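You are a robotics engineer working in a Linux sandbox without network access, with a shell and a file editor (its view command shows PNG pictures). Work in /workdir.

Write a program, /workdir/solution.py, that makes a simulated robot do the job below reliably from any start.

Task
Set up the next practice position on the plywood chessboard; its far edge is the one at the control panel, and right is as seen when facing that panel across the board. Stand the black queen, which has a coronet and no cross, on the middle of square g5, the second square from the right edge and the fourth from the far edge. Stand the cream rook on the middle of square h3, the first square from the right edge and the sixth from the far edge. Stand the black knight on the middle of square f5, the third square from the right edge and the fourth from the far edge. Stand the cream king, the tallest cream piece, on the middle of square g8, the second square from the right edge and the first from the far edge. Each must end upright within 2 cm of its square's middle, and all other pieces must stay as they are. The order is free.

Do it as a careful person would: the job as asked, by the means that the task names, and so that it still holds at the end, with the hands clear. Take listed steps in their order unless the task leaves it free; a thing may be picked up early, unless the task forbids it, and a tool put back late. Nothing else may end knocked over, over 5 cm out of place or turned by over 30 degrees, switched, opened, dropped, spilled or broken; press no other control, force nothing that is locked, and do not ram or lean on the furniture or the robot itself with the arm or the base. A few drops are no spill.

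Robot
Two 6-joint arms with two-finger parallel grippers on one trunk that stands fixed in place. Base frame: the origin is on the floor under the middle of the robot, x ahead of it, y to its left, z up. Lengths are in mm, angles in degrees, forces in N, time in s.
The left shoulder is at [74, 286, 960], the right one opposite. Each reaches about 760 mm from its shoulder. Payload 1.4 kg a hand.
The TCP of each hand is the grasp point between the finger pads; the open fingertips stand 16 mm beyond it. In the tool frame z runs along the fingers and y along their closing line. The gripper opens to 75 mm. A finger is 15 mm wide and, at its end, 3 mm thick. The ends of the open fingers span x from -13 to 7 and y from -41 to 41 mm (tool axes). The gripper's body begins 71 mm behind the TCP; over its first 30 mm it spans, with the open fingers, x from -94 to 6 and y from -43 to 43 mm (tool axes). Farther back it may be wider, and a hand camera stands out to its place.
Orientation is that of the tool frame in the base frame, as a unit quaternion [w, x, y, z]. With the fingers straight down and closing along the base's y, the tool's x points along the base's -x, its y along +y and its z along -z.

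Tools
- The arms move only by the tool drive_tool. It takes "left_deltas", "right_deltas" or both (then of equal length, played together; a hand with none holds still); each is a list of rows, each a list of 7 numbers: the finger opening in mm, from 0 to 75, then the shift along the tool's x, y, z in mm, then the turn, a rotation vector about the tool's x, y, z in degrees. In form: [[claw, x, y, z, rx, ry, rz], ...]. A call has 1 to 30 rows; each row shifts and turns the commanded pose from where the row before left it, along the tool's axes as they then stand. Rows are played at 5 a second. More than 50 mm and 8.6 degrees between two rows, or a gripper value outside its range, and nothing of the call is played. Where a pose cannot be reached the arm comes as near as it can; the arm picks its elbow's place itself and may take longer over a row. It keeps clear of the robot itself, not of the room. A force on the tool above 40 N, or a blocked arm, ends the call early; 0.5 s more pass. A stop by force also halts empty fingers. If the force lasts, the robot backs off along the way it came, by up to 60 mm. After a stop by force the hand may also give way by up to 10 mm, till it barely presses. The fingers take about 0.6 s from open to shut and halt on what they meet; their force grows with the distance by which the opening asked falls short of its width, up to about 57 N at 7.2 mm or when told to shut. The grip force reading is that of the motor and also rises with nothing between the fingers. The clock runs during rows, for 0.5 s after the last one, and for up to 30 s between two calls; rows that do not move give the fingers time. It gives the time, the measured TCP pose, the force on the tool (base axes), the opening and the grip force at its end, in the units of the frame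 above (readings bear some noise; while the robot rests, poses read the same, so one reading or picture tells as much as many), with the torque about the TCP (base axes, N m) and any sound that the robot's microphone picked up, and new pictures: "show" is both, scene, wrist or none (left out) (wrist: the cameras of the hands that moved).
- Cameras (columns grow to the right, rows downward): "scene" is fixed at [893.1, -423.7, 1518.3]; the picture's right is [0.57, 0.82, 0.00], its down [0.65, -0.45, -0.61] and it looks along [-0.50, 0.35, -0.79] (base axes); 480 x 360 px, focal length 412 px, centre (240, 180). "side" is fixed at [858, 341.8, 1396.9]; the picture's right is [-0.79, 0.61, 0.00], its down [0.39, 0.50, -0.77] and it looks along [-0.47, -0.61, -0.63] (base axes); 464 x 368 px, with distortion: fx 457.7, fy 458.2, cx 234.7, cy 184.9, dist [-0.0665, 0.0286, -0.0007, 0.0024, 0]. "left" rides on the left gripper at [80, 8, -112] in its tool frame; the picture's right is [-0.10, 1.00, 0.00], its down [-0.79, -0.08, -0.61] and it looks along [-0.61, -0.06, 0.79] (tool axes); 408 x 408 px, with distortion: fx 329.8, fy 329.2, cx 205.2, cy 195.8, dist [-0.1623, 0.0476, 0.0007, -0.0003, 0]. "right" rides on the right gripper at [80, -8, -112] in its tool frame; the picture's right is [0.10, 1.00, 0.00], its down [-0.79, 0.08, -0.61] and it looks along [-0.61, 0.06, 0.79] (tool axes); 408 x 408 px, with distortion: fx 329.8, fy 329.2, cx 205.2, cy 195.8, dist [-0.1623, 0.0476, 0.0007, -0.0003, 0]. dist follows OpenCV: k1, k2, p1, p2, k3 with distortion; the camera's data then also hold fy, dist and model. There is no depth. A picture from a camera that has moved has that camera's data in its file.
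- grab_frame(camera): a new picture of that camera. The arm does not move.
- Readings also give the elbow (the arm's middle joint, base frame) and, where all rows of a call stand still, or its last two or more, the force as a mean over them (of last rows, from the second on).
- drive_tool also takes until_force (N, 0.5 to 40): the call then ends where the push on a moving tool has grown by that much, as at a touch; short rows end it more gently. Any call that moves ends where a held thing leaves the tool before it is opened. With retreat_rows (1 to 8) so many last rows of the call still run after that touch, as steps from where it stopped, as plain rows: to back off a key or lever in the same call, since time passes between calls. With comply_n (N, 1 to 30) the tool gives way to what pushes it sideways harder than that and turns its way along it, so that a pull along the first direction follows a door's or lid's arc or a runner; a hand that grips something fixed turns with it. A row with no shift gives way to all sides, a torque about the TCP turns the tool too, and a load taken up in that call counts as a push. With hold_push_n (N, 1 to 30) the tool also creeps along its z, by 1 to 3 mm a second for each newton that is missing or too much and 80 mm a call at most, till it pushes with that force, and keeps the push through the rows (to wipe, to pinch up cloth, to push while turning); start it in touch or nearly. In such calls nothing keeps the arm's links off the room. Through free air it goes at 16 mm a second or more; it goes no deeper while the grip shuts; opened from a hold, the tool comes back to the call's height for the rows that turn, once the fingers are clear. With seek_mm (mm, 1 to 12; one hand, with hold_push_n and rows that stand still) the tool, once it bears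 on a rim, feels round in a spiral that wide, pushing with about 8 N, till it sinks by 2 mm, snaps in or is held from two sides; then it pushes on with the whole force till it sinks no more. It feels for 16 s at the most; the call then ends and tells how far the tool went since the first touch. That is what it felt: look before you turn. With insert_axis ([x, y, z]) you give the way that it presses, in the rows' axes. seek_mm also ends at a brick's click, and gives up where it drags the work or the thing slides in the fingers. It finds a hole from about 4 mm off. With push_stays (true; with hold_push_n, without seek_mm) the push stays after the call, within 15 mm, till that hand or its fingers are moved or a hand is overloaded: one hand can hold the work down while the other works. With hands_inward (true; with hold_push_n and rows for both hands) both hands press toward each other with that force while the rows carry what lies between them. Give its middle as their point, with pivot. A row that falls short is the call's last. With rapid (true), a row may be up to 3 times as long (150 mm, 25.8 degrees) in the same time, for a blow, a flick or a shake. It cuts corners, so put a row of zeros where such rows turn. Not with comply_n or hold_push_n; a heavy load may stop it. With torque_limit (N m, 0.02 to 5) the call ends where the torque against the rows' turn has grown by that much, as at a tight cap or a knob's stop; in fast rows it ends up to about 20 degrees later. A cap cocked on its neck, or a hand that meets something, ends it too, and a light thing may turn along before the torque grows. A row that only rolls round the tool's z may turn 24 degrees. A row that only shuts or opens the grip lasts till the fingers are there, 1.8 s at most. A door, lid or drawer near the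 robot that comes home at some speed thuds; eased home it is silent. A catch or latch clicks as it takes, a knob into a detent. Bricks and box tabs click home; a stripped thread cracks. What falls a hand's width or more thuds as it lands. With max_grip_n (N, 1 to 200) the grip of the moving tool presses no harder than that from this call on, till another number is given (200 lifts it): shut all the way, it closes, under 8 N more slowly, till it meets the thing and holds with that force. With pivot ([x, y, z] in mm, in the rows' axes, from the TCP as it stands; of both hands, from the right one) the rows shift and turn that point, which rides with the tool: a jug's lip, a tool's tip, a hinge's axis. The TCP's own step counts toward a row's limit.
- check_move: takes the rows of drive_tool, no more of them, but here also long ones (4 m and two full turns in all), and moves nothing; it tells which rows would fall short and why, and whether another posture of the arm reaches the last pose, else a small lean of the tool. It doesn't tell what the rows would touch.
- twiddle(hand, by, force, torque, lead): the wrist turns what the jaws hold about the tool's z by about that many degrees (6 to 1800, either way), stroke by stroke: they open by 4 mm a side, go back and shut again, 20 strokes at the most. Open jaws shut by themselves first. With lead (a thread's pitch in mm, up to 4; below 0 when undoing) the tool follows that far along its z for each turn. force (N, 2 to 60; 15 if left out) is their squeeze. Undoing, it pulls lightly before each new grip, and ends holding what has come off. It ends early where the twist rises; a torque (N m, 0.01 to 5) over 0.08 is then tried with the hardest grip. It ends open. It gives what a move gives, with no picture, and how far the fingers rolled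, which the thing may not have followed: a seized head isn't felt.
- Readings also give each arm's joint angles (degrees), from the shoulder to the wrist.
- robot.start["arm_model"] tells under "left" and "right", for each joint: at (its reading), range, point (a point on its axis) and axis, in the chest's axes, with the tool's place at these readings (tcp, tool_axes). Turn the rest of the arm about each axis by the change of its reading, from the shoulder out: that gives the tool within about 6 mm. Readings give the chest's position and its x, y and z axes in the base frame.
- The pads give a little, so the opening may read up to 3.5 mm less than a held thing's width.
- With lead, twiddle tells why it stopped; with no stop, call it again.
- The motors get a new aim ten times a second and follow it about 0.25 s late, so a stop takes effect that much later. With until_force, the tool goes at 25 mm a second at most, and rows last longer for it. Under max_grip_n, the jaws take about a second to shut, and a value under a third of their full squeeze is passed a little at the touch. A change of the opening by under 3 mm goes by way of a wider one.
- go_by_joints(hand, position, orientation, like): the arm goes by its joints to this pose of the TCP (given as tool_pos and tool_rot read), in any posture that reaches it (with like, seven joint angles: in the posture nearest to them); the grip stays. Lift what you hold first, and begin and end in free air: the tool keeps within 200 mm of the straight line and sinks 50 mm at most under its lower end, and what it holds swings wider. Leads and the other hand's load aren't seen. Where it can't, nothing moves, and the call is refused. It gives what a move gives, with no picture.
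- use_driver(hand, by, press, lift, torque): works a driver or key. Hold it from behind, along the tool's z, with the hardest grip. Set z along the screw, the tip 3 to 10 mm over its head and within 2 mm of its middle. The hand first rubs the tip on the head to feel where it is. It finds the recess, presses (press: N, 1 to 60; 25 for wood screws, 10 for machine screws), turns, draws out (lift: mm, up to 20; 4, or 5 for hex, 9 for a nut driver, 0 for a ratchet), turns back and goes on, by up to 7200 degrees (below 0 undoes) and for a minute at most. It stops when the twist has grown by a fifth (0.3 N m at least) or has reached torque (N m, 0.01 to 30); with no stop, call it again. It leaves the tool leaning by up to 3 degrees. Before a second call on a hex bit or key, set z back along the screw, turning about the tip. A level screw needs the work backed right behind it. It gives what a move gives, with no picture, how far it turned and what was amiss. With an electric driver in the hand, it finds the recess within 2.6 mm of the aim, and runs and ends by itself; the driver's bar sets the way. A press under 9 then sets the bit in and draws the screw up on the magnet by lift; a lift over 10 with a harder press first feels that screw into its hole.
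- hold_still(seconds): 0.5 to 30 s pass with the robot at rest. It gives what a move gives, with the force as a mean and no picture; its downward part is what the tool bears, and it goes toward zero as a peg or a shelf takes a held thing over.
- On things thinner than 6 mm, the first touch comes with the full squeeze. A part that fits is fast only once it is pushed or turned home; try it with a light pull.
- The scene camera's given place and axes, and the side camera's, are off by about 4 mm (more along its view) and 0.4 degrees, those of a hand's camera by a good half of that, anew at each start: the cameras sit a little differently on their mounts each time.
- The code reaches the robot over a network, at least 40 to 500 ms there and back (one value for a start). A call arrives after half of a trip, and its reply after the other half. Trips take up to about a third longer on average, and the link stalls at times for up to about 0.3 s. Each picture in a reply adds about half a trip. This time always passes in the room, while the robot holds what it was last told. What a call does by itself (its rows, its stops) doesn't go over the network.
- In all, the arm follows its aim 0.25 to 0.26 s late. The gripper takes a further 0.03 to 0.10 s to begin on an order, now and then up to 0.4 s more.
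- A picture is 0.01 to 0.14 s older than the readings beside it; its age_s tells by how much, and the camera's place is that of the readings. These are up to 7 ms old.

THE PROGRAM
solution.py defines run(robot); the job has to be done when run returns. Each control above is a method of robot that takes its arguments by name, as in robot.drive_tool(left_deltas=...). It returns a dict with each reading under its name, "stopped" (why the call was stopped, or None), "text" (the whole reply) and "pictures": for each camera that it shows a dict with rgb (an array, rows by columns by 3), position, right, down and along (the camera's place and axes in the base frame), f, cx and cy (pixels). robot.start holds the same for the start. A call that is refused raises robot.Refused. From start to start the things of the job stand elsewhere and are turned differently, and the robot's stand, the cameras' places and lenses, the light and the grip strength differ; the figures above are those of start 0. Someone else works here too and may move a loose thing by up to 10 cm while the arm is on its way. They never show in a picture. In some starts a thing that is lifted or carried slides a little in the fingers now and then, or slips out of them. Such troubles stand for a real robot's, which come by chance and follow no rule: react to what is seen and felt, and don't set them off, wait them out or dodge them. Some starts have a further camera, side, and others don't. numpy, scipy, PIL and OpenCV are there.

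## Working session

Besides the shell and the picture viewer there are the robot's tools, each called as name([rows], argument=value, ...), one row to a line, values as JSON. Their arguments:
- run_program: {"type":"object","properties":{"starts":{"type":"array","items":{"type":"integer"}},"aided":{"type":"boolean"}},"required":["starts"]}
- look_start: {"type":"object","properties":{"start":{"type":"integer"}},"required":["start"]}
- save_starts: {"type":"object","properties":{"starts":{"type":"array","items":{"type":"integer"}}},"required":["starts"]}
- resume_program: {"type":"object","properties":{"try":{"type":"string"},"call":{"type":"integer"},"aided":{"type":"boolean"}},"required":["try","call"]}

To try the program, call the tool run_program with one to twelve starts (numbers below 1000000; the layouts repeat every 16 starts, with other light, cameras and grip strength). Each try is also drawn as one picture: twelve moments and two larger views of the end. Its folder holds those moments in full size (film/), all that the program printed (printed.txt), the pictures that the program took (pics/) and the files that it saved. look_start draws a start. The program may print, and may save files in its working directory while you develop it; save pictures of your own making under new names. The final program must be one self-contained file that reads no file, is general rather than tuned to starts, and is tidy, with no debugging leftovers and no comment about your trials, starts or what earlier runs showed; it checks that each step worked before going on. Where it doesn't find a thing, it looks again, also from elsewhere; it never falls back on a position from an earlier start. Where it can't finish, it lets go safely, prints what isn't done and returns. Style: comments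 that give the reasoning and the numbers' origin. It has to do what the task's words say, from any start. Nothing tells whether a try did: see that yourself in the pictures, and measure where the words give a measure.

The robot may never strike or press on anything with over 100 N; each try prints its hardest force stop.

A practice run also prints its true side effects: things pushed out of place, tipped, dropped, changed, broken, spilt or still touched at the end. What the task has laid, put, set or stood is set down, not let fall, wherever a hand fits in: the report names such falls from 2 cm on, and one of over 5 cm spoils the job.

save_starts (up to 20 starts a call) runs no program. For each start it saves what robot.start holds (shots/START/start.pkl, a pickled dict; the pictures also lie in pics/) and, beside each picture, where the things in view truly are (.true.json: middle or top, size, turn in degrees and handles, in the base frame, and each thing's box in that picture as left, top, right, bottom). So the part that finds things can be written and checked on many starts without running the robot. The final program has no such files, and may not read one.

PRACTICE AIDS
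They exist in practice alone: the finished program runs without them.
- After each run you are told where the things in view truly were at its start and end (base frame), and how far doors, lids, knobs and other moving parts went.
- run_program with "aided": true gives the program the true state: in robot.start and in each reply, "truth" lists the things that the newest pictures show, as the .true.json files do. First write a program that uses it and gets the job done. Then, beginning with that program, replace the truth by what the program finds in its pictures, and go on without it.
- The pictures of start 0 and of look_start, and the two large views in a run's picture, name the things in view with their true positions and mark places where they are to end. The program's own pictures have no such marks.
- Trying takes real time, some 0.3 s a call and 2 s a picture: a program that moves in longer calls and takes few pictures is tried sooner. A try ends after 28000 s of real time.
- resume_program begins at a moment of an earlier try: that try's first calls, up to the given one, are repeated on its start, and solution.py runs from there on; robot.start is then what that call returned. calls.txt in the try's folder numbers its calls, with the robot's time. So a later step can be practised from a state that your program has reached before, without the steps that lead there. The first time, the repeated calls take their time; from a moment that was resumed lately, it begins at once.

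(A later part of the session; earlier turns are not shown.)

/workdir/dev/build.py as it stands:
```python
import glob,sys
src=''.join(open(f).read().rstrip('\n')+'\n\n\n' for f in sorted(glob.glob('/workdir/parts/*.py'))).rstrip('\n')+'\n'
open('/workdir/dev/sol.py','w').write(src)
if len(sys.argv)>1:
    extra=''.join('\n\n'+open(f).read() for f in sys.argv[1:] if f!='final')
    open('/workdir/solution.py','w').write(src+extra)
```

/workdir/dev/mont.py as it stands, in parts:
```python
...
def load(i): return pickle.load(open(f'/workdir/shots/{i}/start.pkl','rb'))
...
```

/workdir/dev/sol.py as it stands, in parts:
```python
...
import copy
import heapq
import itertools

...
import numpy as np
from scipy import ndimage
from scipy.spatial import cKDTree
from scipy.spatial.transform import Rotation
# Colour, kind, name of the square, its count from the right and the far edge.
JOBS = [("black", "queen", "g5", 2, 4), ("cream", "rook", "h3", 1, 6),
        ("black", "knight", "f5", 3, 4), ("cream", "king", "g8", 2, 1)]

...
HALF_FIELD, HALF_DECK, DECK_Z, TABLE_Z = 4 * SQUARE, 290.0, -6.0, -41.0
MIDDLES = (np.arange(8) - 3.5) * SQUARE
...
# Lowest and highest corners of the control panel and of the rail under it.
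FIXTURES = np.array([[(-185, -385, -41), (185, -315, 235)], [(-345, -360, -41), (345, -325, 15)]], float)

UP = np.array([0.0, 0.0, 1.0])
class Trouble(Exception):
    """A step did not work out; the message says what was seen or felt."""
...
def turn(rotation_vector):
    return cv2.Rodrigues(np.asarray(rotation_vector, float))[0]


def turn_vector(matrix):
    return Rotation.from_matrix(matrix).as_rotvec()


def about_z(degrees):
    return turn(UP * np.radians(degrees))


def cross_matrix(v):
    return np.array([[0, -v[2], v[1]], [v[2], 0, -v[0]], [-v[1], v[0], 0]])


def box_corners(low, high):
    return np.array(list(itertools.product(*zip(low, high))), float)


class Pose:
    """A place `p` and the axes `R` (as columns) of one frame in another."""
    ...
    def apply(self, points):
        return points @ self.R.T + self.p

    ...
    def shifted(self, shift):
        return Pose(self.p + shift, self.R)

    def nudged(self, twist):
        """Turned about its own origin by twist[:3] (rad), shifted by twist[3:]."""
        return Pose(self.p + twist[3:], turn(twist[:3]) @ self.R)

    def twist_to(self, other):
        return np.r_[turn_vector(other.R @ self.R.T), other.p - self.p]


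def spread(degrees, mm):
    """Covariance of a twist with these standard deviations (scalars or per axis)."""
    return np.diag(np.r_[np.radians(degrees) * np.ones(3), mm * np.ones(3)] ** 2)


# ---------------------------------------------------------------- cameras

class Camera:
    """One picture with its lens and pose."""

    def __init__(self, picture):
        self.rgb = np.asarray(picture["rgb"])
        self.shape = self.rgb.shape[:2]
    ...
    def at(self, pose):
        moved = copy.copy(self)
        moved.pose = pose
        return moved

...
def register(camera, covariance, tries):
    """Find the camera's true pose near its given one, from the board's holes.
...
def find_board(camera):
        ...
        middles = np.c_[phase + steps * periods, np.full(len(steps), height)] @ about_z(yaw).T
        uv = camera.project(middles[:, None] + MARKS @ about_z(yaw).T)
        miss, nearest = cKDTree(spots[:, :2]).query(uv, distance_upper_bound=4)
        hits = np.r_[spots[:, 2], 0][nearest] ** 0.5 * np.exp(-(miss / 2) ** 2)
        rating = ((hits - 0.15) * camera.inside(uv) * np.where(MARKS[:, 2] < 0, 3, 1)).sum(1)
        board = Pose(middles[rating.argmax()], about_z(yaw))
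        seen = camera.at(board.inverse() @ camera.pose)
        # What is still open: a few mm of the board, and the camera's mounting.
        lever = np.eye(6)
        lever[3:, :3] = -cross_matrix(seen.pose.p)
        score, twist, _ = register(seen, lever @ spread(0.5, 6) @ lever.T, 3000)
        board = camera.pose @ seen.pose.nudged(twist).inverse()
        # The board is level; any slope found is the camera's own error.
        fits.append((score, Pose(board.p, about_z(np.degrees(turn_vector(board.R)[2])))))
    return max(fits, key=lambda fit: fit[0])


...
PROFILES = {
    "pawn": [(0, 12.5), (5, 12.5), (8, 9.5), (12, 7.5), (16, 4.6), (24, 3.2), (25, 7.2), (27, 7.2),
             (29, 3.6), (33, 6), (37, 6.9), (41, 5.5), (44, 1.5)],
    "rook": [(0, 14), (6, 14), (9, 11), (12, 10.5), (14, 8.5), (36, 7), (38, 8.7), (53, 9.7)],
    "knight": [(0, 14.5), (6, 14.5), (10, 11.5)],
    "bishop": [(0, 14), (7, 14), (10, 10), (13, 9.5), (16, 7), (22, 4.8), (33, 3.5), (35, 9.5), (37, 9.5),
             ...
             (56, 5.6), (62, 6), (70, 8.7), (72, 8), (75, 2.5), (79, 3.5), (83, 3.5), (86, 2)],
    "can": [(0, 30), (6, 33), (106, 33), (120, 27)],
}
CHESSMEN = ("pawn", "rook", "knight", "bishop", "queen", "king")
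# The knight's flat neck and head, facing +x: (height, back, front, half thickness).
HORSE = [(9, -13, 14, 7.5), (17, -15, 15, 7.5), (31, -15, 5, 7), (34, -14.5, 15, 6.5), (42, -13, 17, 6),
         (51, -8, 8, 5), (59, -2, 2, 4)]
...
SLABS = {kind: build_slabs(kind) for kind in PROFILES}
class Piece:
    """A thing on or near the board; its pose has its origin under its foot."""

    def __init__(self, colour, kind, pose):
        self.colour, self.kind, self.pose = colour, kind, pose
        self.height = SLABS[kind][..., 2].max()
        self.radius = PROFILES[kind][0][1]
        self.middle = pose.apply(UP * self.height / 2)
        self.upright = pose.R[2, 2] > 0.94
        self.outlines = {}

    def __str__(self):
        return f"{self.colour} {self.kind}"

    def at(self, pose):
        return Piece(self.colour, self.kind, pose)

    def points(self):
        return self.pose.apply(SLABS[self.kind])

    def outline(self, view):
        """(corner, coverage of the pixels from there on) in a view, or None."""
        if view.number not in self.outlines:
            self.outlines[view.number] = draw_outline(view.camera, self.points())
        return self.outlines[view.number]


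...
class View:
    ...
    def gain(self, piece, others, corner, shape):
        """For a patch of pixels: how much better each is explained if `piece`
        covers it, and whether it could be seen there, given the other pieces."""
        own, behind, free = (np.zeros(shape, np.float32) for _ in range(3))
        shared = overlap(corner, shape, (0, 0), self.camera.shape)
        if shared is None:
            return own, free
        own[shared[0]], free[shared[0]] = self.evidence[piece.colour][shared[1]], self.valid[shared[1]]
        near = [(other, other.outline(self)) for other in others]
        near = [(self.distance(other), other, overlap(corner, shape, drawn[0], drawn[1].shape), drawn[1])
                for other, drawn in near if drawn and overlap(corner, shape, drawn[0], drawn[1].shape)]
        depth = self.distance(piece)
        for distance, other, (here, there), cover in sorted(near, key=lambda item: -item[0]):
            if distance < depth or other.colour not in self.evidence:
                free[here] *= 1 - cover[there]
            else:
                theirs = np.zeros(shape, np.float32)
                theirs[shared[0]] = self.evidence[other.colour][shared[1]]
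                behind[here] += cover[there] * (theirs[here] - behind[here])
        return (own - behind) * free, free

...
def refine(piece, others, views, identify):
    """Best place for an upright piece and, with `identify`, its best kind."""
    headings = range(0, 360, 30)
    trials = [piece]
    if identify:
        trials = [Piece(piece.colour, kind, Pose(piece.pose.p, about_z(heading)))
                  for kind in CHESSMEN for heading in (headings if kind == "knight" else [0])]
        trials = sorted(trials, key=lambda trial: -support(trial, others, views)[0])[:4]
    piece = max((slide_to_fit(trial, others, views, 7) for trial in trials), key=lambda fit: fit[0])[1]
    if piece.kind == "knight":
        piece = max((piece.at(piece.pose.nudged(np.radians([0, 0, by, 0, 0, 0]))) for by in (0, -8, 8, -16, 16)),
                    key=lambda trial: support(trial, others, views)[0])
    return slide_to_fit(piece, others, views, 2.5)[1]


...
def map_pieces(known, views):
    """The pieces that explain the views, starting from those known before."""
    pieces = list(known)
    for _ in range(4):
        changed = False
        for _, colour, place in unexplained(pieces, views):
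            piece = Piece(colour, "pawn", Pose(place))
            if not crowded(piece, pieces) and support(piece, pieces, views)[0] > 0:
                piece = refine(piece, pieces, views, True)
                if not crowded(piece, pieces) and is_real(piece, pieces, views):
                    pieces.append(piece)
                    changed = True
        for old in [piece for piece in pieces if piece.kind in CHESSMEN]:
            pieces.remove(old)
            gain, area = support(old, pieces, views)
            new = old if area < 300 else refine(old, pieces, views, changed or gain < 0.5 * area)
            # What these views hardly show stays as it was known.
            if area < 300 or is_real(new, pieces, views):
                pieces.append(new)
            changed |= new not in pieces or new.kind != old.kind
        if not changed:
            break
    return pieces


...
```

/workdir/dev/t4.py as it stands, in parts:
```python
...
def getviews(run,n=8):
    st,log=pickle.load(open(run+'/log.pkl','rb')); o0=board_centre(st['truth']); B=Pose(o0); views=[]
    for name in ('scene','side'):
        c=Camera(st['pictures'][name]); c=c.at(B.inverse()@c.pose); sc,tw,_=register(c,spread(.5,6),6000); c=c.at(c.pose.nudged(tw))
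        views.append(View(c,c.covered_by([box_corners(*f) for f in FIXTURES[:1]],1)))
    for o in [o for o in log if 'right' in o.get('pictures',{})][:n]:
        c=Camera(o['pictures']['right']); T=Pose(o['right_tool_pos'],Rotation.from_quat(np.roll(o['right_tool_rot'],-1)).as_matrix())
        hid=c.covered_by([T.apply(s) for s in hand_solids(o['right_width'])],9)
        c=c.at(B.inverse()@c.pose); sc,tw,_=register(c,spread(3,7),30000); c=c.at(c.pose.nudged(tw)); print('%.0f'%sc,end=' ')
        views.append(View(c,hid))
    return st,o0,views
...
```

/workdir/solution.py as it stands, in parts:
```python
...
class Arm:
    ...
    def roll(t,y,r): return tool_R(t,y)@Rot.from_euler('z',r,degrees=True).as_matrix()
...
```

View /workdir/v/a.png

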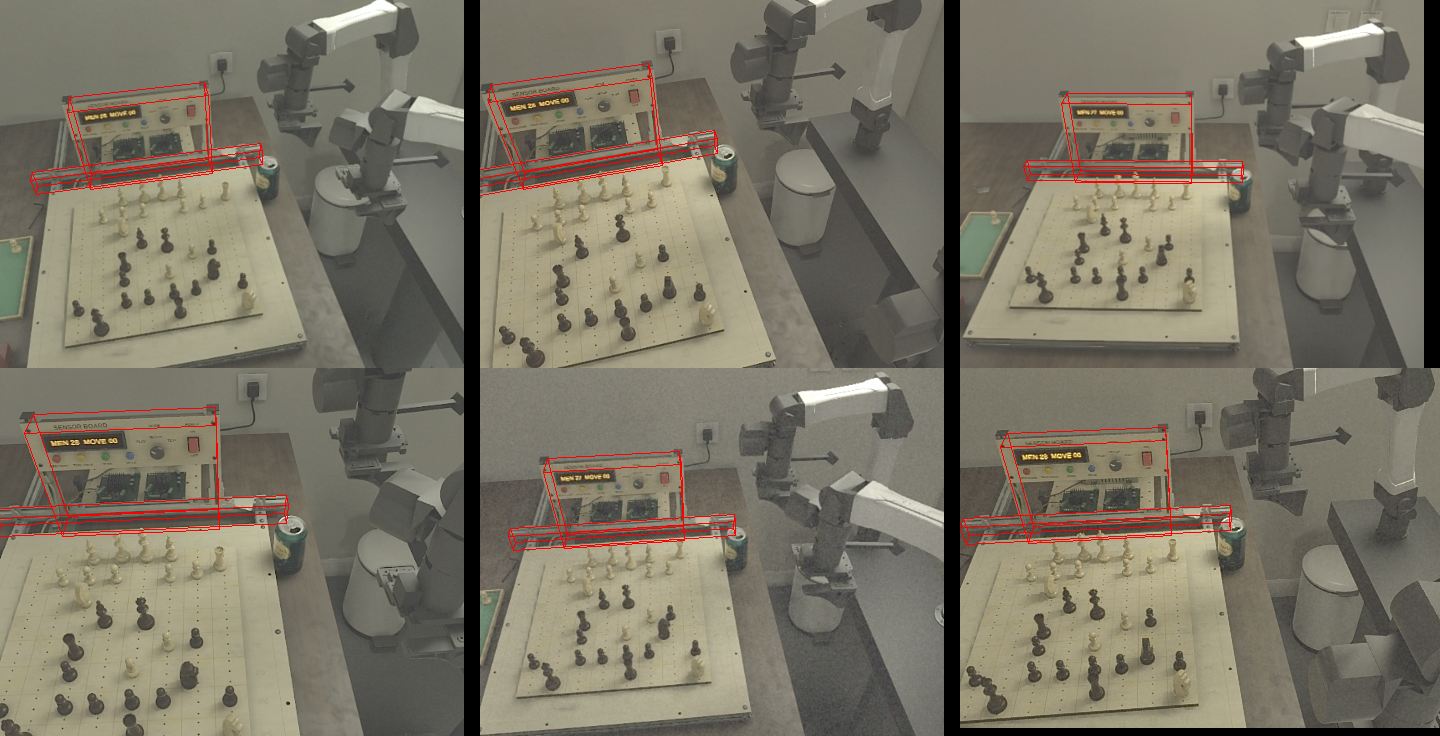

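```bash
cd /workdir; python3 - <<'E'
import re
p='parts/10_head.py'; s=open(p).read()
s=s.replace("""FIXTURES = np.array([[(-185, -385, -41), (185, -315, 235)], [(-345, -360, -41), (345, -325, 15)]], float)""",
"""PANEL, RAIL = np.array([[(-195, -385, -41), (195, -312, 255)], [(-345, -360, -41), (345, -320, 20)]], float)""")
s=s.replace("import heapq\n","")
s=s.replace("from scipy import ndimage\n","from scipy import ndimage, sparse\nfrom scipy.sparse.csgraph import dijkstra\n")
s=s.replace('''JOBS = [("black", "queen", "g5", 2, 4), ("cream", "rook", "h3", 1, 6),
        ("black", "knight", "f5", 3, 4), ("cream", "king", "g8", 2, 1)]''','''JOBS = [("black", "queen", "g5", 2, 4), ("black", "knight", "f5", 3, 4),
        ("cream", "rook", "h3", 1, 6), ("cream", "king", "g8", 2, 1)]''')
s=s.replace('''    def twist_to(self, other):
        return np.r_[turn_vector(other.R @ self.R.T), other.p - self.p]
''','''    def twist_to(self, other):
        return np.r_[turn_vector(other.R @ self.R.T), other.p - self.p]

    def line_to(self, other, mm, degrees=6.0):
        """Poses on the straight way to another one, at most so far apart."""
        twist = self.twist_to(other)
        count = int(max(np.linalg.norm(twist[3:]) / mm, np.degrees(np.linalg.norm(twist[:3])) / degrees)) + 1
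        return [self.nudged(twist * (i + 1) / count) for i in range(count)]


def lever(arm):
    """Turns a rigid body's twist at one point into its twist `arm` farther on."""
    matrix = np.eye(6)
    matrix[3:, :3] = -cross_matrix(arm)
    return matrix
''')
s=s.replace('''        lever = np.eye(6)
        lever[3:, :3] = -cross_matrix(seen.pose.p)
        score, twist, _ = register(seen, lever @ spread(0.5, 6) @ lever.T, 3000)''','''        score, twist, _ = register(seen, lever(seen.pose.p) @ spread(0.5, 6) @ lever(seen.pose.p).T, 3000)''')
open(p,'w').write(s)
p='parts/20_pieces.py'; s=open(p).read()
s=s.replace('''    "can": [(0, 30), (6, 33), (106, 33), (120, 27)],
''','')
s=s.replace('''CHESSMEN = ("pawn", "rook", "knight", "bishop", "queen", "king")
''','')
s=re.sub(r'HORSE = \[.*?\)\]\n','''HORSE = [(9, -10, 11, 8.5), (18, -14, 13, 8), (24, -13, 11, 7.5), (32, -14, 5, 5.5), (35, -13, 17, 5),
         (42, -12, 16, 4.5), (50, -8, 7, 5), (59, -1, 3, 4)]
''',s,flags=re.S)
s=s.replace("for old in [piece for piece in pieces if piece.kind in CHESSMEN]:","for old in list(pieces):").replace("for kind in CHESSMEN for","for kind in PROFILES for")
s=s.replace("if distance < depth or other.colour not in self.evidence:","if distance < depth:")
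s=s.replace('"""A thing on or near the board; its pose has its origin under its foot."""','"""A chessman; its pose has its origin in the middle of its foot."""')
open(p,'w').write(s)
E
sed -i 's/FIXTURES\[:1\]/[PANEL]/' dev/t4.py
cat > parts/30_hand.py <<'E'
# ---------------------------------------------------------------- the hand's shape

# Sections of a finger as (tool z, lowest tool x, thickness). The side that faces
# the camera is flat at x = 7; the rest was triangulated in the hand's pictures.
FINGER = [(16, -8, 3), (0, -13, 5), (-12, -20, 7), (-35, -40, 16), (-54, -65, 24), (-74, -94, 24)]
FINGER_FLAT = 7.0
WIDE_OPEN = 75.0


def hand_solids(width):
    """Fingers, gripper body and wrist in the tool frame, each as eight corners."""
    solids = []
    for side in (-1, 1):
        rings = [np.array([(x, side * y, z) for x in (low, FINGER_FLAT) for y in (width / 2, width / 2 + thick)])
                 for z, low, thick in FINGER]
        solids += [np.r_[a, b] for a, b in zip(rings, rings[1:])]
    rack = max(45.0, width / 2 + 24)
    return solids + [box_corners((-94, -rack, -101), (7, rack, -62)), box_corners((-78, -34, -200), (-10, 34, -101))]


def camera_solids(mount):
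    """The hand camera's 22 mm cube behind its lens, and its stalk to the wrist."""
    cube = mount.apply(box_corners((-11, -11, -22), (11, 11, 0)))
    section = box_corners((0, -4, -4), (0, 4, 4))[:4]
    return [cube, np.r_[section + cube.mean(0), section + (-10, mount.p[1], -125)]]


def skin(solids):
    """Points on the faces of eight-cornered solids, closer together on small ones."""
    points = []
    for solid in solids:
        corners = solid.reshape(2, 2, 2, 3)
        lengths = np.array([np.linalg.norm(np.diff(corners, axis=k), axis=-1).max() for k in range(3)])
        counts = np.ceil(lengths / np.clip(np.median(lengths) / 4, 5, 12)).astype(int) + 1
        shares = [np.c_[np.linspace(1, 0, n), np.linspace(0, 1, n)] for n in counts]
        outer = np.ones(counts, bool)
        outer[1:-1, 1:-1, 1:-1] = False
        points.append(np.einsum("ia,jb,kc,abcd->ijkd", *shares, corners)[outer])
    return np.concatenate(points)


def hand_pose(place, yaw, tilt):
    """Fingers tilted forward from straight down, toward the heading `yaw`, and
    closing along a level line. The camera then trails under the wrist."""
    return Pose(place, about_z(yaw) @ turn([0, -np.radians(tilt), 0]) @ np.diag([-1.0, 1, -1]))


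def tool_reading(reply, hand):
    return Pose(reply[f"{hand}_tool_pos"], Rotation.from_quat(np.roll(reply[f"{hand}_tool_rot"], -1)).as_matrix())


def robot_solids(reply):
    """Both hands and forearms in the base frame, as far as they can hide the board."""
    solids = []
    for hand in ("left", "right"):
        tool = tool_reading(reply, hand)
        solids += [tool.apply(solid) for solid in hand_solids(reply[f"{hand}_width"])]
        solids.append(tool.apply(box_corners((-10, -20, -135), (100, 20, -100))))
        joints = (tool.apply(np.array([-60.0, 0, -190])), np.array(reply[f"{hand}_elbow"]))
        solids.append(np.concatenate([box_corners(joint - 65, joint + 65) for joint in joints]))
    return solids


# ---------------------------------------------------------------- the arm

class Kinematics:
    """One arm's given joint model in the board frame, for many poses at once."""

    def __init__(self, start, hand, from_base):
        model = start["arm_model"][hand]
        chest = from_base @ Pose(start["chest position"], np.transpose(start["chest axes"]))
        lengths = np.linalg.norm(model["axis"], axis=1)
        self.joints = np.flatnonzero(lengths > 0.5)  # the list holds one dummy
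        self.rest = np.array(model["at"])[self.joints]
        self.points = chest.apply(np.array(model["point"])[self.joints])
        self.axes = np.array(model["axis"])[self.joints] / lengths[self.joints, None] @ chest.R.T
        self.tool = chest @ Pose(model["tcp"], np.transpose(model["tool_axes"]))
        # Room for corrections: 5 degrees at every stop. The model's arm is straight
        # with the elbow at 14 degrees; 34 keeps 8 mm of reach in hand.
        self.low, self.high = (np.array(model["range"])[self.joints] + (5, -5)).T
        self.low[2] = 34.0

    def forward(self, angles):
        """Places, axes and Jacobians (twist per radian) for rows of joint angles."""
        R, shift = np.tile(np.eye(3), (len(angles), 1, 1)), np.zeros((len(angles), 3))
        points, axes = [], []
        for point, axis, by in zip(self.points, self.axes, np.radians(angles - self.rest).T):
            points.append(R @ point + shift)
            axes.append(R @ axis)
            K = cross_matrix(axis)
            R = R @ (np.eye(3) + np.sin(by)[:, None, None] * K + (1 - np.cos(by))[:, None, None] * (K @ K))
            shift = points[-1] - R @ point
        place, points, axes = R @ self.tool.p + shift, np.stack(points, 2), np.stack(axes, 2)
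        return place, R @ self.tool.R, np.concatenate([axes, np.cross(axes, place[..., None] - points, axis=1)], 1)

    def inverse(self, places, axes):
        """Joint angles for poses, and the degrees to spare (negative: out of reach)."""
        angles = np.tile(self.rest, (len(places), 1))
        weight = np.r_[[200.0] * 3, [1.0] * 3]  # a radian counts as 200 mm
        for _ in range(14):
            place, R, slope = self.forward(angles)
            miss = np.c_[np.cross(R, axes, axis=1).sum(2) / 2, places - place] * weight
            slope = slope * weight[:, None]
            across = slope.transpose(0, 2, 1)
            step = np.degrees(np.linalg.solve(across @ slope + 100 * np.eye(6), across @ miss[..., None]))[..., 0]
            angles = angles + step / np.maximum(1, np.abs(step).max(1, keepdims=True) / 20)
            angles = angles.clip(self.low - 15, self.high + 15)
        return angles, np.minimum(angles - self.low, self.high - angles).min(1) - np.linalg.norm(miss, axis=1)


class HandError:
    """The twist from the hand as read to the true hand, learnt from pictures.

    A Gaussian process: linear terms for a hand that sits askew, joints that are
    off or sag, and a board that is off, plus a small term that is local to a posture."""

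    def __init__(self, kinematics):
        self.kinematics = kinematics
        self.angles, self.terms = np.zeros((0, 6)), np.zeros((0, 20))
        self.twists, self.noise = np.zeros(0), np.zeros((0, 0))

    def linear_terms(self, angles):
        """Effect of each term at one standard deviation. The hand's figures follow
        from the stated 2 to 6 degrees, the board's from the fixed cameras' errors."""
        terms = []
        for place, R, slope in zip(*self.kinematics.forward(angles)):
            reach = np.linalg.norm((place - self.kinematics.points[0])[:2]) / 600
            terms.append(np.c_[np.kron(np.eye(2), R) @ spread(3.5, 4) ** 0.5, slope * np.radians(0.5),
                               slope[:, 1:3] * np.radians(0.5) * reach, lever(place) @ spread(0.6, 7) ** 0.5])
        return np.concatenate(terms)

    @staticmethod
    def local_term(a, b):
        return np.kron(np.exp(-(((a[:, None] - b) / 15) ** 2).sum(2) / 2), spread(0.25, 1.5))

    def predict(self, angles):
        """Twists for rows of joint angles, and the covariance of the last."""
        terms = self.linear_terms(angles)
        known = self.terms @ self.terms.T + self.local_term(self.angles, self.angles) + self.noise
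        shared = terms @ self.terms.T + self.local_term(angles, self.angles)
        share = np.linalg.solve(known, shared.T).T
        prior = terms[-6:] @ terms[-6:].T + self.local_term(angles[-1:], angles[-1:])
        return (share @ self.twists).reshape(-1, 6), prior - share[-6:] @ shared[-6:].T

    def learn(self, angles, twist, covariance):
        self.angles, self.terms = np.r_[self.angles, angles], np.r_[self.terms, self.linear_terms(angles)]
        self.twists, self.noise = np.r_[self.twists, twist], block_diag(self.noise, covariance + spread(0.12, 0.7))


class Arm:
    """Drives one hand to true poses in the board frame."""

    def __init__(self, robot, hand, board):
        self.robot, self.hand, self.from_base = robot, hand, board.inverse()
        self.kinematics = Kinematics(robot.start, hand, self.from_base)
        self.error = HandError(self.kinematics)
        self.mount = tool_reading(robot.start, hand).inverse() @ Camera(robot.start["pictures"][hand]).pose
        self.take(robot.start)
        self.aim = self.read  # the pose last commanded, which the rows start from
        self.lead = np.zeros(3)  # how far friction needs the aim ahead of the hand
        self.opening = self.width

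    def take(self, reply):
        self.reply, self.width = reply, reply[f"{self.hand}_width"]
        self.read = self.from_base @ tool_reading(reply, self.hand)
        self.angles = np.array([reply[f"{self.hand}_joint angles"]])[:, self.kinematics.joints]
        self.pose = self.read.nudged(self.error.predict(self.angles)[0][0])

    def locate(self, reply):
        """The hand camera of a reply at its true pose; the hand's error is learnt."""
        self.take(reply)
        camera = Camera(reply["pictures"][self.hand]).at(self.pose @ self.mount)
        to_camera = lever(camera.pose.p - self.pose.p)
        doubt = 2 * to_camera @ (self.error.predict(self.angles)[1] + spread(0.2, 1.2)) @ to_camera.T
        score, twist, gained = register(camera, doubt, 30000 if np.trace(doubt[3:, 3:]) > 150 else 3000)
        self.sure = score > 7  # fewer holes than this can match by chance
        if self.sure:
            camera = camera.at(camera.pose.nudged(twist))
            self.pose = camera.pose @ self.mount.inverse()
            covariance = np.linalg.inv(to_camera.T @ (gained + np.linalg.inv(4 * doubt)) @ to_camera)
            self.error.learn(self.angles, self.read.twist_to(self.pose), covariance)
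        note("locate", score=score, twist=twist, doubt=doubt)
        self.take(reply)
        return camera

    def solve(self, places, axes):
        """Joint angles for true poses and the degrees to spare, given the present error."""
        return self.kinematics.inverse(places + self.read.p - self.pose.p, axes @ self.pose.R.T @ self.read.R)

    def spare(self, poses):
        return self.solve(np.array([pose.p for pose in poses]), np.array([pose.R for pose in poses]))[1]

    def follow(self, poses, **options):
        """Play true poses as rows. After a stop the robot drops its aim, so do we."""
        angles = self.solve(np.array([pose.p for pose in poses]), np.array([pose.R for pose in poses]))[0]
        aims = [pose.nudged(-twist).shifted(self.lead) for pose, twist in zip(poses, self.error.predict(angles)[0])]
        self.play(self.aim.line_to(aims[0], 40, 8) + aims[1:], **options)

    def play(self, aims, **options):
        rows = []
        for aim in aims:
            step, self.aim = self.aim.inverse() @ aim, aim
            rows.append([float(v) for v in (self.opening, *step.p, *np.degrees(turn_vector(step.R)))])
        for i in range(0, len(rows), 30):
            self.take(self.robot.drive_tool(**{f"{self.hand}_deltas": rows[i:i + 30]}, **options))
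            note("play", arm=self)
            if self.reply["stopped"] or "out of reach" in self.reply["text"]:
                self.aim, self.lead = self.read, np.zeros(3)
                raise Trouble(f"the move was cut short: {self.reply['stopped'] or 'out of reach'}")

    def correct(self, miss):
        """Friction holds the hand up to 12 mm off; more lead would only press on something."""
        self.lead = np.clip(self.lead + miss, -15, 18)

    def settle(self, target, tolerance):
        """Push the aim on until the hand has arrived. Returns what is still missing."""
        for _ in range(7):
            miss = target.p - self.pose.p
            if np.linalg.norm(miss) < tolerance:
                break
            self.correct(0.8 * miss)
            self.follow([target])
        return target.p - self.pose.p

    def grip(self, opening, **options):
        self.opening = opening
        self.play([self.aim] * 3, **options)
E
sed -i 's/^from scipy.sparse.csgraph import dijkstra/from scipy.linalg import block_diag\nfrom scipy.sparse.csgraph import dijkstra/' parts/10_head.py
cat > parts/40_plan.py <<'E'
# ---------------------------------------------------------------- planning

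TALLEST = 88.0  # no piece stands higher, nor the can beside the board
FAR = 30.0  # clearances beyond this are all alike
CELL = 2.5


def build_distances(kind, cell=1.5):
    """Distance to a piece on a grid in its own frame, as (lowest corner, cell, grid)."""
    low = np.array([-17 - FAR, -17 - FAR, -FAR])
    x, y, z = np.meshgrid(*[np.arange(a, b, cell) for a, b in zip(low, -low + UP * TALLEST)], indexing="ij")
    inside = np.hypot(x, y) <= np.interp(z, *zip(*PROFILES[kind]), left=-1, right=-1)
    if kind == "knight":
        heights, *edges = zip(*HORSE)
        back, front, half = (np.interp(z, heights, edge, left=0, right=0) for edge in edges)
        inside |= (back < x) & (x < front) & (np.abs(y) < half)
    return low, cell, np.maximum(ndimage.distance_transform_edt(~inside, cell) - cell / 3, 0).astype(np.float32)


DISTANCES = {kind: build_distances(kind) for kind in PROFILES}


def piece_distance(piece, points):
    low, cell, grid = DISTANCES[piece.kind]
    index = (piece.pose.inverse().apply(points) - low) / cell
    return ndimage.map_coordinates(grid, np.moveaxis(index, -1, 0), order=1, cval=FAR)


def box_distance(box, points):
    return np.linalg.norm(np.maximum(np.abs(points - box.mean(0)) - (box[1] - box[0]) / 2, 0), axis=-1)


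class Obstacles:
    """Distance to the pieces and the panel, on a grid. What stands beside the
    deck is not mapped, so everything there counts as taken up to TALLEST."""

    LOW, HIGH = np.array([-340.0, -340, -5]), np.array([200.0, 340, 270])

    def __init__(self, pieces):
        x, y, z = self.lines = [np.arange(a, b, CELL, dtype=np.float32) for a, b in zip(self.LOW, self.HIGH)]
        x, y = x[:, None, None], y[:, None]
        beside = np.hypot((HALF_DECK - np.maximum(np.abs(x), np.abs(y))).clip(0), (z - TALLEST).clip(0))
        panel = np.sqrt(sum(np.maximum(a - v, v - b).clip(0) ** 2 for v, a, b in zip((x, y, z), *PANEL.astype(np.float32))))
        self.grid = np.minimum(beside, panel).clip(0, FAR)
        for piece in pieces:
            points = piece.points().reshape(-1, 3)
            window = tuple(map(slice, self.index(points.min(0) - FAR), self.index(points.max(0) + FAR) + 1))
            cells = np.stack(np.meshgrid(*[line[w] for line, w in zip(self.lines, window)], indexing="ij"), -1)
            self.grid[window] = np.minimum(self.grid[window], piece_distance(piece, cells))

    def index(self, points):
        return np.rint((points - self.LOW) / CELL).astype(np.int32).clip(0, np.array(self.grid.shape) - 1)

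    def clearance(self, points, places):
        """Least distance of a rigid set of points, shifted to each of some places."""
        points = points[(points[:, 2] + places[:, 2].min() < TALLEST + FAR)
                        | (points[:, 1] + places[:, 1].min() < PANEL[1, 1] + FAR)]
        least = np.full(len(places), FAR)
        for i in range(0, len(points), 100):
            index = self.index(places[:, None] + points[i:i + 100])
            least = np.minimum(least, self.grid[index[..., 0], index[..., 1], index[..., 2]].min(1))
        return least


def hand_points(arm, opening):
    return skin(hand_solids(opening) + camera_solids(arm.mount))


def headroom(points, pose):
    """Clearance of the hand over all that can stand on the board, and from the panel."""
    points = pose.apply(points)
    return min(points[:, 2].min() - TALLEST, box_distance(PANEL, points).min())


def risk(clearance):
    """Cost of passing this close. The hand is known to 2 or 3 mm and held to 3 to 5."""
    return np.where(clearance < 3.5, np.inf, np.exp((12 - clearance) / 3))


# Heights at which the pads close, each with a cost. A higher grip keeps the
# trailing camera farther from the other pieces.
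GRIP_HEIGHTS = {"queen": [(52, 0), (60, 0.5)], "king": [(55, 0), (63, 0.5)],
                "rook": [(42, 0), (47, 0.5)], "knight": [(36, 0), (43, 0.5)]}
FINGER_GAP = 10.0  # between a pad and the piece while the fingers pass it
YAWS = np.arange(-70.0, 91, 10)
LIFTS = np.arange(15.0, 91, 15)


class Grasp:
    """One way for the open hand to stand round a piece, and its way in from above."""

    def __init__(self, piece, yaw, tilt, height):
        self.yaw, self.tilt, self.height = yaw, tilt, height
        pose = hand_pose(piece.pose.p + UP * height, yaw, tilt)
        points = piece.points().reshape(-1, 3)
        across = pose.inverse().apply(points[points[:, 2] > height - 22])[:, 1]
        self.pose = pose.shifted(pose.R[:, 1] * (across.max() + across.min()) / 2)
        self.opening = np.ptp(across) + 2 * FINGER_GAP
        self.cost, self.hover, self.clearance = np.inf, None, 0.0


def rate_grasps(arm, grasps, piece, obstacles):
    """Give each grasp its best straight way in, from where the hand is above everything."""
    reachable = [grasp for grasp, spare in zip(grasps, arm.spare([g.pose for g in grasps])) if spare > 0]
    ways = []
    for grasp in reachable:
        points = hand_points(arm, grasp.opening) @ grasp.pose.R.T
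        lowest = grasp.pose.p[2] + points[:, 2].min()
        for slant in (0.0, 0.35, 0.8):
            way = (UP - slant * about_z(grasp.yaw)[:, 0]) * (TALLEST + 22 - lowest)
            places = grasp.pose.p + np.linspace(0, 1, 16)[:, None] * way
            clearance = min(obstacles.clearance(points, places).min(), lowest - 4)
            if np.isfinite(risk(clearance)):
                ways.append((risk(clearance) + 0.2 * slant, grasp, grasp.pose.shifted(way), clearance))
    for (cost, grasp, hover, clearance), spare in zip(ways, arm.spare([way[2] for way in ways]) if ways else []):
        if spare > 0 and cost < grasp.cost:
            grasp.cost, grasp.hover, grasp.clearance = cost, hover, clearance
    return [grasp for grasp in reachable if grasp.hover]


def blocked_view(arm, grasp, piece, others):
    """Share of the piece's axis that others hide from the hand camera at the grasp."""
    eye = (grasp.pose @ arm.mount).p
    axis = piece.pose.p + np.linspace(2, 30, 5)[:, None] * UP
    rays = eye + (axis[:, None] - eye) * np.linspace(0, 1, 30)[:, None]
    near = [other for other in others if np.linalg.norm(other.pose.p - piece.pose.p) < 150]
    return np.mean(np.min([piece_distance(other, rays).min(1) for other in near] + [[FAR] * 5], 0) < 6)


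def plan_carry(arm, piece, others, grasp, places, width):
    """Poses that carry a held piece to the best of some ways to set it down.

    A shortest path over place, lift and heading. Height costs, since a piece
    that slips close to the board stays standing, so it goes round others if it can."""
    obstacles, step = Obstacles(others), 3 * CELL
    held = (grasp.pose.inverse() @ piece.pose).apply(SLABS[piece.kind][:, ::2].reshape(-1, 3))
    points = np.r_[hand_points(arm, width), held]
    start, ends = grasp.pose.p[:2], np.array([place.pose.p[:2] for place in places])
    lines = [start[k] + step * np.arange(np.floor((min(start[k], ends[:, k].min()) - 70 - start[k]) / step),
                                         np.ceil((max(start[k], ends[:, k].max()) + 70 - start[k]) / step) + 1)
             for k in range(2)]
    spots = np.stack(np.meshgrid(grasp.height + LIFTS, *lines, indexing="ij"), -1)[..., [1, 2, 0]]
    shape = (len(YAWS), *spots.shape[:3])
    # Reach changes smoothly, so it is solved for every fourth place and spread.
    coarse = spots[:, ::4, ::4]
    cost = np.full(shape, np.inf)
    for k, yaw in enumerate(YAWS):
        axes = hand_pose(np.zeros(3), yaw, grasp.tilt).R
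        spare = arm.solve(coarse.reshape(-1, 3), axes)[1].reshape(coarse.shape[:3])
        spare = ndimage.map_coordinates(spare, np.indices(shape[1:]) / np.array([1, 4, 4])[:, None, None, None],
                                        order=1, mode="nearest")
        for level, lift in enumerate(LIFTS):
            ok = spare[level] > -2
            if ok.any():
                clearance = obstacles.clearance(points @ axes.T, spots[level][ok])
                # Off the field's edge a piece would land on the step.
                off_edge = np.abs(spots[level][ok][:, :2]).max(1) > HALF_FIELD - 8
                cost[k, level][ok] = 1 + (lift / 25) ** 2 + off_edge + risk(clearance - 2)
    number = np.arange(cost.size).reshape(shape)
    edges = []
    for move, length in (((1, 0, 0, 0), 8), ((0, 1, 0, 0), 15), ((0, 0, 1, 0), step), ((0, 0, 0, 1), step),
                         ((0, 0, 1, 1), 1.41 * step), ((0, 0, 1, -1), 1.41 * step)):
        a, b = (number[tuple(slice(max(0, sign * m), n + min(0, sign * m)) for m, n in zip(move, shape))].ravel()
                for sign in (1, -1))
        weight = (cost.flat[a] + cost.flat[b]) * length / 2
        edges.append(np.c_[a, b, weight][np.isfinite(weight)])
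    a, b, weight = np.concatenate(edges).T

    def node(way):
        return number[np.abs(YAWS - way.yaw).argmin(), 0, *(np.abs(lines[k] - way.pose.p[k]).argmin() for k in range(2))]

    graph = sparse.csr_matrix((weight, (a.astype(int), b.astype(int))), (cost.size,) * 2)
    totals, before = dijkstra(graph, False, node(grasp), return_predecessors=True)
    place = min(places, key=lambda way: totals[node(way)] + 150 * way.cost)
    if not np.isfinite(totals[node(place)]):
        return None
    nodes = [node(place)]
    while before[nodes[-1]] >= 0:
        nodes.append(before[nodes[-1]])
    k, *cell = np.unravel_index(nodes[::-1], shape)
    track = np.c_[spots[tuple(cell)], YAWS[k]]
    track[-1, :2] = place.pose.p[:2]
    track[1:-1] = (track[:-2] + 2 * track[1:-1] + track[2:]) / 4
    return [hand_pose(row[:3], row[3], grasp.tilt) for row in track], place, totals[node(place)]


def plan_move(arm, piece, others, goal):
    """Choose the grasp, the carrying path and the set-down for one piece.

    The piece stays upright only if the hand keeps its tilt, so one tilt has to
    reach both ends. The farther out, the more tilt the arm needs."""
    obstacles = Obstacles(others)
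    options = []
    for height, extra in GRIP_HEIGHTS[piece.kind]:
        tilts_found = 0
        for tilt in range(15, 70, 3):
            grasps = rate_grasps(arm, [Grasp(piece, yaw, tilt, height) for yaw in YAWS], piece, obstacles)
            placed = piece.at(Pose(goal, piece.pose.R))
            places = [Grasp(placed, yaw, tilt, height) for yaw in YAWS]
            for place in places:
                place.pose = Pose(goal + UP * height, place.pose.R)
                place.opening = max([grasp.opening for grasp in grasps], default=0)
            places = rate_grasps(arm, places, placed, obstacles) if grasps else []
            if not places:
                continue
            for grasp in grasps:
                grasp.cost += 1.5 * blocked_view(arm, grasp, piece, others) + grip_cost(piece, grasp)
            grasp = min(grasps, key=lambda way: way.cost)
            options.append((grasp.cost + min(way.cost for way in places) + extra + tilt / 10, grasp, places))
            tilts_found += 1
            if tilts_found == 6:
                break
    plans = []
    for cost, grasp, places in sorted(options, key=lambda option: option[0])[:5]:
        carry = plan_carry(arm, piece, others, grasp, places, grasp.opening - 2 * FINGER_GAP)
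        if carry:
            plans.append((cost + carry[2] / 150, grasp, *carry[:2]))
            break
    if not plans:
        raise Trouble(f"no free way to move the {piece}")
    return min(plans, key=lambda plan: plan[0])


def grip_cost(piece, grasp):
    """A knight is held best across its flat cheeks."""
    if piece.kind != "knight":
        return 0.0
    return 4 * abs(piece.pose.R[:, 0] @ grasp.pose.R[:, 1]) ** 2
E
cat > parts/05_note.py <<'E'
E
rm parts/05_note.py
cat > dev/t11.py <<'E'
import sys,time,pickle; sys.path.insert(0,'/workdir/dev')
import sol
from t4 import *
sol.note=lambda *a,**k:None
class R: pass
data=pickle.load(open('v/views.pkl','rb'))
for run,(T,o0,views,ps,t) in list(zip(['runs/003_start0','runs/004_start2','runs/004_start5','runs/004_start23'],data))[:int(sys.argv[1])]:
    st,log=pickle.load(open(run+'/log.pkl','rb')); r=R(); r.start=st
    arm=Arm(r,'right',Pose(o0)); ps=[Piece(p.colour,p.kind,p.pose) for p in ps]
    for colour,kind,name,i,j in JOBS:
        p=min([p for p in ps if (p.colour,p.kind)==(colour,kind)],key=lambda p:p.pose.p[0]); others=[q for q in ps if q is not p]; goal=np.array([MIDDLES[i-1],MIDDLES[j-1],0])
        t0=time.time()
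        try:
            cost,g,path,pl=plan_move(arm,p,others,goal)
            print(p,p.pose.p[:2],'cost %.1f'%cost,'tilt',g.tilt,'h',g.height,'yaw',g.yaw,'->',pl.yaw,'open %.0f'%g.opening,'clear %.0f %.0f'%(g.clearance,pl.clearance),'n',len(path),'lift',max(q.p[2] for q in path)-g.height,'t %.1f'%(time.time()-t0))
            print('   ',' '.join('%d,%d,%d'%tuple(q.p) for q in path[::3]))
        except Trouble as e: print(e)
        ps=others+[p.at(Pose(goal))]
E
export OMP_NUM_THREADS=1; python3 dev/build.py; python3 dev/t11.py 4
```

```text
no free way to move the black queen
no free way to move the black knight
no free way to move the cream rook
no free way to move the cream king
no free way to move the black queen
no free way to move the black knight
no free way to move the cream rook
no free way to move the cream king
no free way to move the black queen
no free way to move the black knight
no free way to move the cream rook
no free way to move the cream king
no free way to move the black queen
no free way to move the black knight
no free way to move the cream rook
no free way to move the cream king
```

```bash
cd /workdir; export OMP_NUM_THREADS=1; cat > dev/t12.py <<'E'
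import sys,time,pickle; sys.path.insert(0,'/workdir/dev')
import sol
from t4 import *
sol.note=lambda *a,**k:None
class R: pass
data=pickle.load(open('v/views.pkl','rb'))
T,o0,views,ps,t=data[0]
st,log=pickle.load(open('runs/003_start0/log.pkl','rb')); r=R(); r.start=st
arm=Arm(r,'right',Pose(o0)); ps=[Piece(p.colour,p.kind,p.pose) for p in ps]
print(arm.kinematics.low,arm.kinematics.high,arm.pose.p,arm.read.p)
p=[p for p in ps if str(p)=='cream rook'][0]; others=[q for q in ps if q is not p]
ob=Obstacles(others)
for tilt in (20,30,40):
    gs=[Grasp(p,y,tilt,42) for y in (-20,0,20)]
    q,sp=arm.solve(np.array([g.pose.p for g in gs]),np.array([g.pose.R for g in gs])); print(q,sp)
    for g in gs:
        pts=hand_points(arm,g.opening)@g.pose.R.T; print(len(pts),g.opening,ob.clearance(pts,g.pose.p[None]),pts[:,2].min())
E
python3 dev/t12.py
```

```text
[-143.  -83.   34.  -83.    7. -113.] [168. 113. 170.  83. 173. 113.] [-453.  -158.   214.8] [-453.  -158.   214.8]
[[  0.5  55.5  56.3  49.4  96.9  19.3]
 [ -0.1  54.7  57.8  47.4  90.   -0.1]
 [ -0.7  55.5  56.3  49.4  83.1 -19.6]] [22.3 23.8 22.3]
2016 39.381535498688066 [24.2] -17.429222935854217
2016 39.39999999999998 [23.2] -17.429222935854217
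2016 39.38153549868804 [25.3] -17.429222935854217
[[  1.7  45.8  76.4  29.6 100.7  19. ]
 [ -0.1  44.8  78.5  26.7  89.9  -0.1]
 [ -1.9  45.8  76.3  29.7  79.2 -19.2]] [42.4 44.5 42.3]
2016 39.381535498688066 [2.] -17.356406460551018
2016 39.39999999999998 [0.] -17.356406460551018
2016 39.38153549868804 [2.] -17.356406460551018
[[  3.   39.6  91.5  11.2 104.6  18. ]
 [ -0.1  38.4  94.2   7.4  89.9  -0.1]
 [ -3.2  39.7  91.5  11.2  75.3 -18.2]] [57.5 60.2 57.5]
2016 39.381535498688066 [0.] -16.75622435770942
2016 39.39999999999998 [0.] -16.75622435770942
2016 39.38153549868804 [0.] -16.75622435770942
```

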